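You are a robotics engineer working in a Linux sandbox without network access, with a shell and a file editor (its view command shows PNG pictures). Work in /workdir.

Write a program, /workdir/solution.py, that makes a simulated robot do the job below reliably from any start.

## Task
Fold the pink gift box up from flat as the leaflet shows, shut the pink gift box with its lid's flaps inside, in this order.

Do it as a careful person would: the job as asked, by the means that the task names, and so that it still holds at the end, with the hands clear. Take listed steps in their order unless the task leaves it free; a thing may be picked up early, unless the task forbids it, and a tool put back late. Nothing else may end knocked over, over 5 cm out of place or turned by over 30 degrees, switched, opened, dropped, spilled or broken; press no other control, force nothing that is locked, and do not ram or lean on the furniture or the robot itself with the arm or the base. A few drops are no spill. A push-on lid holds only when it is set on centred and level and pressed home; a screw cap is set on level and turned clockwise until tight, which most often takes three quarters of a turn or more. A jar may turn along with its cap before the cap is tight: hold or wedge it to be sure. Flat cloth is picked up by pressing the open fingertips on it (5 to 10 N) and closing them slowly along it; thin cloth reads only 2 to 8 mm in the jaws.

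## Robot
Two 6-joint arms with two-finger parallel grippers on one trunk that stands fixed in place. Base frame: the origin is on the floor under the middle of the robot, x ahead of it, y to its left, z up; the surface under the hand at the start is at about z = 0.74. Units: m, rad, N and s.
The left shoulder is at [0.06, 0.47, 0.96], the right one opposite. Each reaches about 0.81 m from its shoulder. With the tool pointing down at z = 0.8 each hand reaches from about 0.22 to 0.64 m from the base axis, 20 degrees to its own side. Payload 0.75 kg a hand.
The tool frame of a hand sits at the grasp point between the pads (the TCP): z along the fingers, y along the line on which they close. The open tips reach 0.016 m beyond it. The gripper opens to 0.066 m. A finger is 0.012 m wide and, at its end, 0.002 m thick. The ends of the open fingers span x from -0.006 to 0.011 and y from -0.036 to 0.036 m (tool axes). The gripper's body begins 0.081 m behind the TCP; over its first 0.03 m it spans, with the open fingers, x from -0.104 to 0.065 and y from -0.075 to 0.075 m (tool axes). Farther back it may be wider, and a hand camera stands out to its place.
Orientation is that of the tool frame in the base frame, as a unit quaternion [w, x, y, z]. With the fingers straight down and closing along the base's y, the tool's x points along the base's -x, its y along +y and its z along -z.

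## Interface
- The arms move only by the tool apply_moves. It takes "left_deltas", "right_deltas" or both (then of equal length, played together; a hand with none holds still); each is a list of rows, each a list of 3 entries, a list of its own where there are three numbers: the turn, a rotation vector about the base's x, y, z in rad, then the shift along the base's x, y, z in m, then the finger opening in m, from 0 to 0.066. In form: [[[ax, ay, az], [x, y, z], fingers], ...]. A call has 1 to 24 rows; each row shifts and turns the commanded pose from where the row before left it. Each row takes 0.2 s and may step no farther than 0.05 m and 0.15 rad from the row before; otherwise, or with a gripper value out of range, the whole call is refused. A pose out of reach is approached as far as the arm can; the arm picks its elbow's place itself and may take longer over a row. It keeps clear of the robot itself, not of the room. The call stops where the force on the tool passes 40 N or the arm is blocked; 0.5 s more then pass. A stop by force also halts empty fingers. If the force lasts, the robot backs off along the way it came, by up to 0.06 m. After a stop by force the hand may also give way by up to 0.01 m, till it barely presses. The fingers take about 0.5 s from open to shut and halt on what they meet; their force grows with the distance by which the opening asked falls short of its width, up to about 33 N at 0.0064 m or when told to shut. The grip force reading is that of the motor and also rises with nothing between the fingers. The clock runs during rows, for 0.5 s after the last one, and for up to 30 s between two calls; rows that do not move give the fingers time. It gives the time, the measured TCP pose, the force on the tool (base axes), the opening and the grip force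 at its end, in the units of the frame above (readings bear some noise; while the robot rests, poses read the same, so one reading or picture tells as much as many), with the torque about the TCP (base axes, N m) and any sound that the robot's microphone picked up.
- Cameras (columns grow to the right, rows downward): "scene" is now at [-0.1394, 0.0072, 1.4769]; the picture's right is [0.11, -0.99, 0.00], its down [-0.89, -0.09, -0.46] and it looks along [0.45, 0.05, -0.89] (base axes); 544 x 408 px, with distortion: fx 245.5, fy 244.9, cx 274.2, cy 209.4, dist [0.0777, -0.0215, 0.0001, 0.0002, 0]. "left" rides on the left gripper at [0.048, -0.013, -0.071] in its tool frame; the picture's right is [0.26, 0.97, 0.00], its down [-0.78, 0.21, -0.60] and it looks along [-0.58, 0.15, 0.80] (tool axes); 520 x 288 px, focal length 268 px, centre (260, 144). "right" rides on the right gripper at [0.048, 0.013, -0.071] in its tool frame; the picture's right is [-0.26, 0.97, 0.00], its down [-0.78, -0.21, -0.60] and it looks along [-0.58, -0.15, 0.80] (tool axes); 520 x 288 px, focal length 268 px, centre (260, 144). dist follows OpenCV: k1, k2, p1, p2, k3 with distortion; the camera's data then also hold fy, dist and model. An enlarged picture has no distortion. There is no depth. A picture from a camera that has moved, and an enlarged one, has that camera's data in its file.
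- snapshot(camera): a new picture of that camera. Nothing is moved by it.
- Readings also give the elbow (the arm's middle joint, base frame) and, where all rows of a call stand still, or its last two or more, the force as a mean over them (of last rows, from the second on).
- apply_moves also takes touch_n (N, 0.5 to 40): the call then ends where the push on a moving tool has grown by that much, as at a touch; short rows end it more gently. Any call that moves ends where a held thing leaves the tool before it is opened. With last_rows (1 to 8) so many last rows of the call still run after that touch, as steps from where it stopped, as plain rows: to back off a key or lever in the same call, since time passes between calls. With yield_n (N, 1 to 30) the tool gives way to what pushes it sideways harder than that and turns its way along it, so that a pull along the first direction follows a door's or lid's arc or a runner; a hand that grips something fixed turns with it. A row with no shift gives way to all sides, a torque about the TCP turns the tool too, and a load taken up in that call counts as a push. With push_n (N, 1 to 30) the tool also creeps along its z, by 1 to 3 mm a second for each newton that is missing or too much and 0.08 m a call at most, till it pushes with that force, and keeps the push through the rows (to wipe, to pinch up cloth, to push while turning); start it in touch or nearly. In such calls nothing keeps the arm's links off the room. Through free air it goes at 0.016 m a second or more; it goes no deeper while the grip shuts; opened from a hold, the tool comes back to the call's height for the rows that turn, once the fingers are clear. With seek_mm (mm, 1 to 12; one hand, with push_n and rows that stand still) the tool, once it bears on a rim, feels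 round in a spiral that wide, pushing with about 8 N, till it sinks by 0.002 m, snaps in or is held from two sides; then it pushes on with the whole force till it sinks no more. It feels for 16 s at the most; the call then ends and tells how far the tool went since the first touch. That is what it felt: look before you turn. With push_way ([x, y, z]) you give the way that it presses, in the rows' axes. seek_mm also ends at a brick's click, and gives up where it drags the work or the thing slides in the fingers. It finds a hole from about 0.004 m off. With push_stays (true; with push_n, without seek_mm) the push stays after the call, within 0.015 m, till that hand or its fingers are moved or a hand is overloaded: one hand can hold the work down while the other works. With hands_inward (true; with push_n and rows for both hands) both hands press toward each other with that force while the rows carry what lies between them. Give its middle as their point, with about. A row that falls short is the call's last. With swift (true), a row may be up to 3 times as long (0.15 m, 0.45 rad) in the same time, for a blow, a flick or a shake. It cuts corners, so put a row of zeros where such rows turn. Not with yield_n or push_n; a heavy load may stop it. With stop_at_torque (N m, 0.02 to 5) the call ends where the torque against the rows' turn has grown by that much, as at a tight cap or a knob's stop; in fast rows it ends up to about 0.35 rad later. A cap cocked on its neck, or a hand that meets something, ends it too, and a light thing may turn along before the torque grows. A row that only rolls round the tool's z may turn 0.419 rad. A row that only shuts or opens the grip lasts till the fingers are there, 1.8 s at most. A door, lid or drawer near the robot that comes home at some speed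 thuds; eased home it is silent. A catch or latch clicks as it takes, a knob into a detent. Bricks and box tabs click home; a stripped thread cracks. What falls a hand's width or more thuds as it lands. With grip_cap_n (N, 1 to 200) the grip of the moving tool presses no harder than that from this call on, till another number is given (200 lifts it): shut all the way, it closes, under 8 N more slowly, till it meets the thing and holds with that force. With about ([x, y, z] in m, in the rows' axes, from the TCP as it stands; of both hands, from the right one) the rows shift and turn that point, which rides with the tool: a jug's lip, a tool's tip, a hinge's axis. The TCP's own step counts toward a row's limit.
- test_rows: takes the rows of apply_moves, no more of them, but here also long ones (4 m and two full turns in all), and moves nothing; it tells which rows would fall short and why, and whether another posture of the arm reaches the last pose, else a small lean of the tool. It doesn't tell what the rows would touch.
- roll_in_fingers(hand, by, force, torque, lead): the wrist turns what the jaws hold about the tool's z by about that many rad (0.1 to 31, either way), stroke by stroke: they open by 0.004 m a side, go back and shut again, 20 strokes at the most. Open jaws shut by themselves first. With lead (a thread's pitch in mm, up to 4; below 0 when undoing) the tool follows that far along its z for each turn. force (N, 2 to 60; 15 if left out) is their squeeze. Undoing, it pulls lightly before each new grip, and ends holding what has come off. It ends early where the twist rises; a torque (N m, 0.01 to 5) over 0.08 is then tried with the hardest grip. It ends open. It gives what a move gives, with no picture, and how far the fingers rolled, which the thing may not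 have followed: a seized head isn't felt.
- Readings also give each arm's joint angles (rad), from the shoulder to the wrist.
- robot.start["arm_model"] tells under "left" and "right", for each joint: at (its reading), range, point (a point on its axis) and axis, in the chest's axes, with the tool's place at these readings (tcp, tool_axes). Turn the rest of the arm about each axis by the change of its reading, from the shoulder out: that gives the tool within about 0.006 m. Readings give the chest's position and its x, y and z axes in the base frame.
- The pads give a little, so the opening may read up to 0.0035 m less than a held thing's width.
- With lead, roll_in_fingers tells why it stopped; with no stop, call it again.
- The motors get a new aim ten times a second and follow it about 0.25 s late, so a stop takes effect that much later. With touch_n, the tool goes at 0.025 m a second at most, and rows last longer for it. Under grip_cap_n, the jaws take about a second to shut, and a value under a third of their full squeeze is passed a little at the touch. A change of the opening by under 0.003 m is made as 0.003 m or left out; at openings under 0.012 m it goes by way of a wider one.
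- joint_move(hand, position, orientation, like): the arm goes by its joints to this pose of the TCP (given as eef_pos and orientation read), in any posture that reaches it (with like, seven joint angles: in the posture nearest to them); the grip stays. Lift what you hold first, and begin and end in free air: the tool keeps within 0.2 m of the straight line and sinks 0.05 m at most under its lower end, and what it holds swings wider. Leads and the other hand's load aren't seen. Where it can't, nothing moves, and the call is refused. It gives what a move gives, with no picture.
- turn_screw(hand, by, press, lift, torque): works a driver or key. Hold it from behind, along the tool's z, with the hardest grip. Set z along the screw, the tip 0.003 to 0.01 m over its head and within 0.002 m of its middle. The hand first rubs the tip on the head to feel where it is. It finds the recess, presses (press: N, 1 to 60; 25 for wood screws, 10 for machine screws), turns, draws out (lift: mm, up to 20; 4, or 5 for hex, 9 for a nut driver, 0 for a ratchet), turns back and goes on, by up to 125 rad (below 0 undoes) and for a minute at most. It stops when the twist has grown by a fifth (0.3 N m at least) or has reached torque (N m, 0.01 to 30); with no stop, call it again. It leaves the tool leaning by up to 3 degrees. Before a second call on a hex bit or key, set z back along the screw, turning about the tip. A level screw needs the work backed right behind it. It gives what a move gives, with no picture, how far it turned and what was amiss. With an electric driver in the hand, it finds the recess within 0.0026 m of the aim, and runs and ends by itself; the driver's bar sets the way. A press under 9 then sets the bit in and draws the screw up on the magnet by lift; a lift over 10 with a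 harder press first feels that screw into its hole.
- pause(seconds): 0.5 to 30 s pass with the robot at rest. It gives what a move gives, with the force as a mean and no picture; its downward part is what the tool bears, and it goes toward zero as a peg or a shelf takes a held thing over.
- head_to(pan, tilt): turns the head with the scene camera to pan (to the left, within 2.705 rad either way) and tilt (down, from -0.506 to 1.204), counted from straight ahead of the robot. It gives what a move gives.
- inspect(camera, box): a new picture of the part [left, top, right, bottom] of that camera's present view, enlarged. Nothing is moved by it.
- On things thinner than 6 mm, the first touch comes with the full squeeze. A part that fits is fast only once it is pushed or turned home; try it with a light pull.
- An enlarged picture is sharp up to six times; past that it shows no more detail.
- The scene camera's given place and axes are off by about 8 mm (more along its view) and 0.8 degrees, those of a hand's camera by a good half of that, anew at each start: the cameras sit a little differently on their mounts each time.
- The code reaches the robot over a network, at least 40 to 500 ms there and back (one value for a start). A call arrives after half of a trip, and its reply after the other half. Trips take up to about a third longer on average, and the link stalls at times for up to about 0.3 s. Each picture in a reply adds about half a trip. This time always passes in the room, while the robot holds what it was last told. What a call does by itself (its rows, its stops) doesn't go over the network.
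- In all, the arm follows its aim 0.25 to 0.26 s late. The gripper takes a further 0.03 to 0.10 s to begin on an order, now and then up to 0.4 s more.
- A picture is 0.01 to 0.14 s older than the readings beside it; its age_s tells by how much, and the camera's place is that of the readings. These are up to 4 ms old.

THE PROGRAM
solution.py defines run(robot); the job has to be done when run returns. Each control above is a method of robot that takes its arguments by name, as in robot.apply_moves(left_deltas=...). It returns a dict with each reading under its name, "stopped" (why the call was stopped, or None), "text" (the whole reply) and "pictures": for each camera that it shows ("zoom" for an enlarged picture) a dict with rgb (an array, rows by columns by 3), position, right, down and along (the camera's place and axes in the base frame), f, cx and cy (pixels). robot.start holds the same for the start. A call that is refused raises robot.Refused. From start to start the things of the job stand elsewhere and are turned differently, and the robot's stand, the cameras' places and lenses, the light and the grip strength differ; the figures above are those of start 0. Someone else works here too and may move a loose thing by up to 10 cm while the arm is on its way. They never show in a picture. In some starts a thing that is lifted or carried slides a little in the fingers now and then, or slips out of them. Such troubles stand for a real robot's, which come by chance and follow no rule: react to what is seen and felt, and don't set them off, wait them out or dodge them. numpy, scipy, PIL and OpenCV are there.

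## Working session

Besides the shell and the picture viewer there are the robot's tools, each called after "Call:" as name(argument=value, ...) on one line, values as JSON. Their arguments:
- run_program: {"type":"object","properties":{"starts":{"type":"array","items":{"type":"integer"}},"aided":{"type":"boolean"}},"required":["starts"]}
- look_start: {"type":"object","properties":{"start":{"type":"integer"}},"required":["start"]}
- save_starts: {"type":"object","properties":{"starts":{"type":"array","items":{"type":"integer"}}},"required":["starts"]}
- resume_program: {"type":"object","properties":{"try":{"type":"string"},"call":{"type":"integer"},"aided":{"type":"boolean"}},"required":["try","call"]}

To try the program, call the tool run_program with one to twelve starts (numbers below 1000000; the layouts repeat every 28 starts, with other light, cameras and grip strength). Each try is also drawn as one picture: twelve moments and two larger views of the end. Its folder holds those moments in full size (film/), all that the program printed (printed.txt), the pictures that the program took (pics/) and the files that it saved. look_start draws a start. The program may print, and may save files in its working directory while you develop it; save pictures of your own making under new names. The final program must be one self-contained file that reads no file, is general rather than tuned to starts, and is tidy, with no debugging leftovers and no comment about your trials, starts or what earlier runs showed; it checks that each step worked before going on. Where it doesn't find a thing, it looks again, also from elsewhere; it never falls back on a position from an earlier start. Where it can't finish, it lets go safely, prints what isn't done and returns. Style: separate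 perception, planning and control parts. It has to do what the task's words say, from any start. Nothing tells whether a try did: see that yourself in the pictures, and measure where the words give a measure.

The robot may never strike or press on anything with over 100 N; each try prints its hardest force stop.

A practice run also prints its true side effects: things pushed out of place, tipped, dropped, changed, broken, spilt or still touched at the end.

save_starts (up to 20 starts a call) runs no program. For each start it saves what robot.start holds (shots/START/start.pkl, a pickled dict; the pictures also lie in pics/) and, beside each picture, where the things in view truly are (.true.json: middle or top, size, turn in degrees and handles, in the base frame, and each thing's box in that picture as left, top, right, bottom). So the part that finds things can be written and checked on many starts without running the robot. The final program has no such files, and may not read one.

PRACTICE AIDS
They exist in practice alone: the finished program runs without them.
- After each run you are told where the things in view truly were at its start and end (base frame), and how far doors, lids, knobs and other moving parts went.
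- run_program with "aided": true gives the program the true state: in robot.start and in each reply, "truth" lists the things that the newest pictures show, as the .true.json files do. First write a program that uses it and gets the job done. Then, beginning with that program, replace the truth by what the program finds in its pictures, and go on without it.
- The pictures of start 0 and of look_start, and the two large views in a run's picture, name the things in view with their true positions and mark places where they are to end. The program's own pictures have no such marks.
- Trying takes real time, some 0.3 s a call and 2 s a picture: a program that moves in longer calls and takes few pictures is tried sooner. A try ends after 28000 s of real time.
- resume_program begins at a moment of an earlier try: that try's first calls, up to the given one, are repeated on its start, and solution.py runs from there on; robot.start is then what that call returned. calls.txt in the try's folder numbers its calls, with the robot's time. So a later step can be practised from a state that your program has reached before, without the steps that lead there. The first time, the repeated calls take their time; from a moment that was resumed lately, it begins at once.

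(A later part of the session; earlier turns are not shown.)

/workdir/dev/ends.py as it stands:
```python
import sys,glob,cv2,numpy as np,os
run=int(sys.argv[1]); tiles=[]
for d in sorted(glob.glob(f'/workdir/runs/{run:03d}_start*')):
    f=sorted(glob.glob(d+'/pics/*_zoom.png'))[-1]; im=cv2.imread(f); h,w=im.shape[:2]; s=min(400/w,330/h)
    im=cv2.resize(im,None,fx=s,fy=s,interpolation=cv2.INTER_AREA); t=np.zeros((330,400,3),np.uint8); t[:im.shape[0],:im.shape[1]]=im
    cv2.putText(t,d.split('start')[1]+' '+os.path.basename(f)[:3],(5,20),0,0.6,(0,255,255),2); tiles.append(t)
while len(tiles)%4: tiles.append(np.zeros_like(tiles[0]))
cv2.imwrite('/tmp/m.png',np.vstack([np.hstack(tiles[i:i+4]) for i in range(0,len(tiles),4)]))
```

```bash
cd /workdir && python3 dev/ends.py 120; cmp solution.py dev/final_candidate4.py && cmp solution.py runs/120_start159/solution.py && echo "solution.py is the tested file"; grep -H "While\|Not done" runs/118_*/printed.txt runs/120_*/printed.txt; grep -l "^Done" runs/118_*/printed.txt runs/120_*/printed.txt | wc -l; grep -n "^import\|^from" solution.py; grep -n "print(" solution.py
```

```text
solution.py is the tested file
runs/118_start143/printed.txt:While rolling the front wall in: the front wall does not close.
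runs/118_start147/printed.txt:While raising the sides: a move was stopped in row 6 (right hand): the force on the tool passed its limit at 40 N.
runs/120_start152/printed.txt:While rolling the front wall in: the front wall does not close.
24
5:import re
6:from collections import Counter, namedtuple
7:from contextlib import suppress
8:from itertools import product
10:import cv2
11:import numpy as np
12:from scipy.ndimage import map_coordinates
13:from scipy.optimize import least_squares
14:from scipy.spatial.transform import Rotation
1795:            print(f'While {name}: {mishap}.')
1821:        print(f'Not done: {undone}, and all that comes after it.')
1823:        print('Done: the box is folded up and its lid is shut.')
```

View /tmp/m.png

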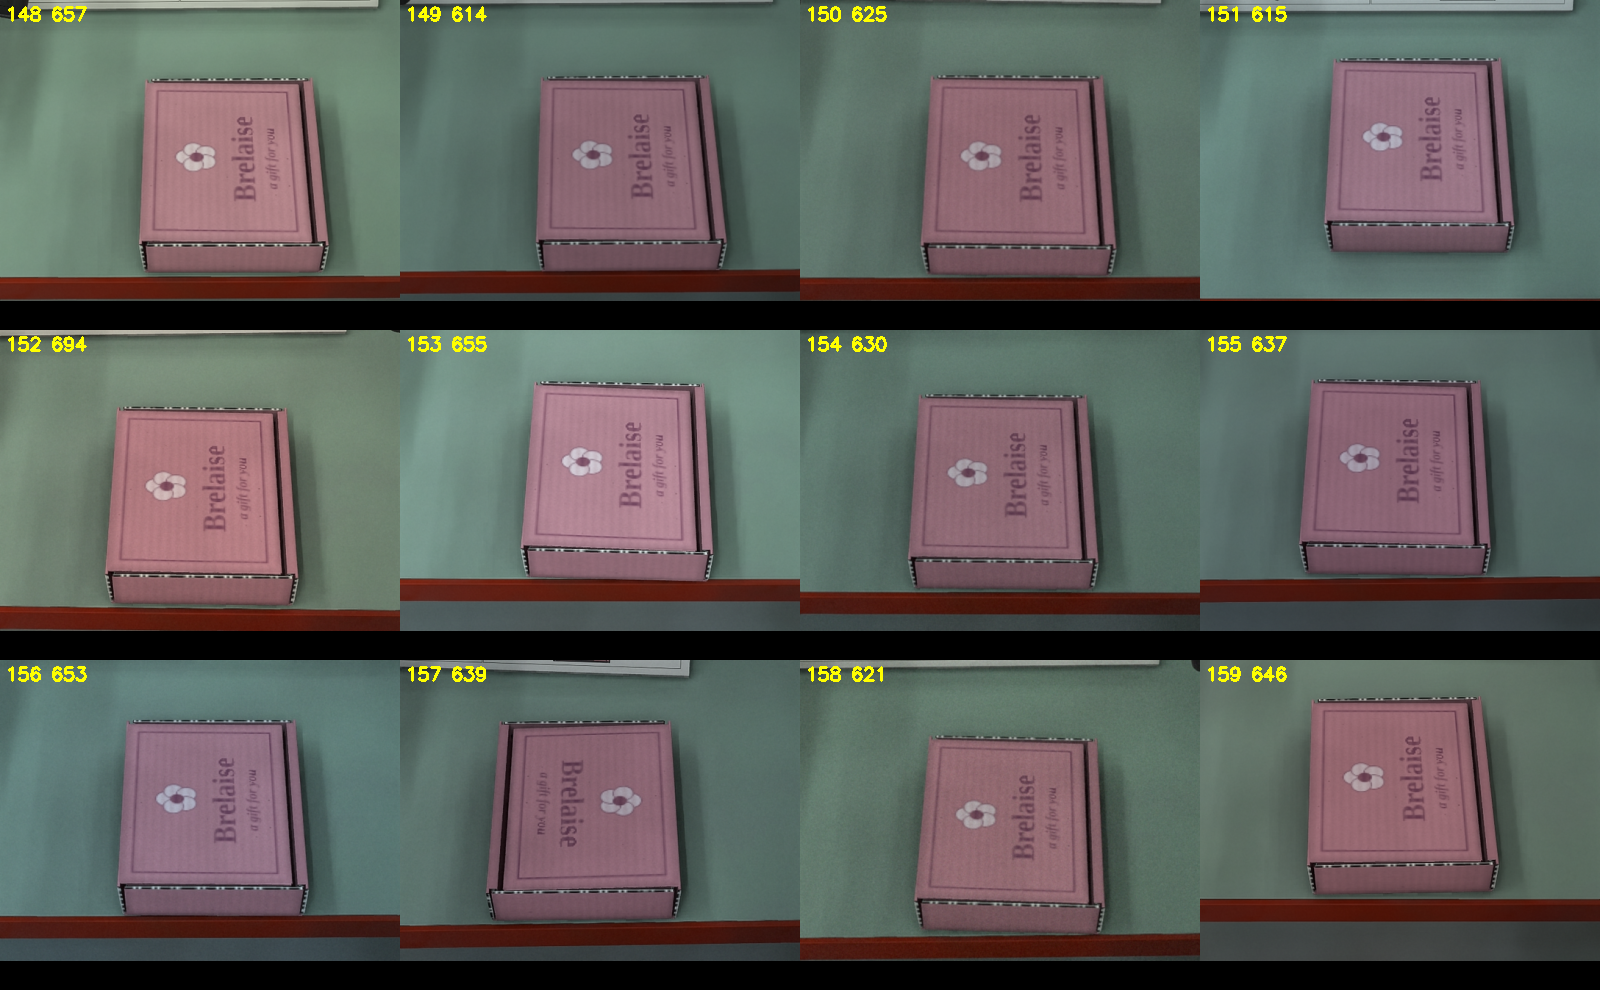

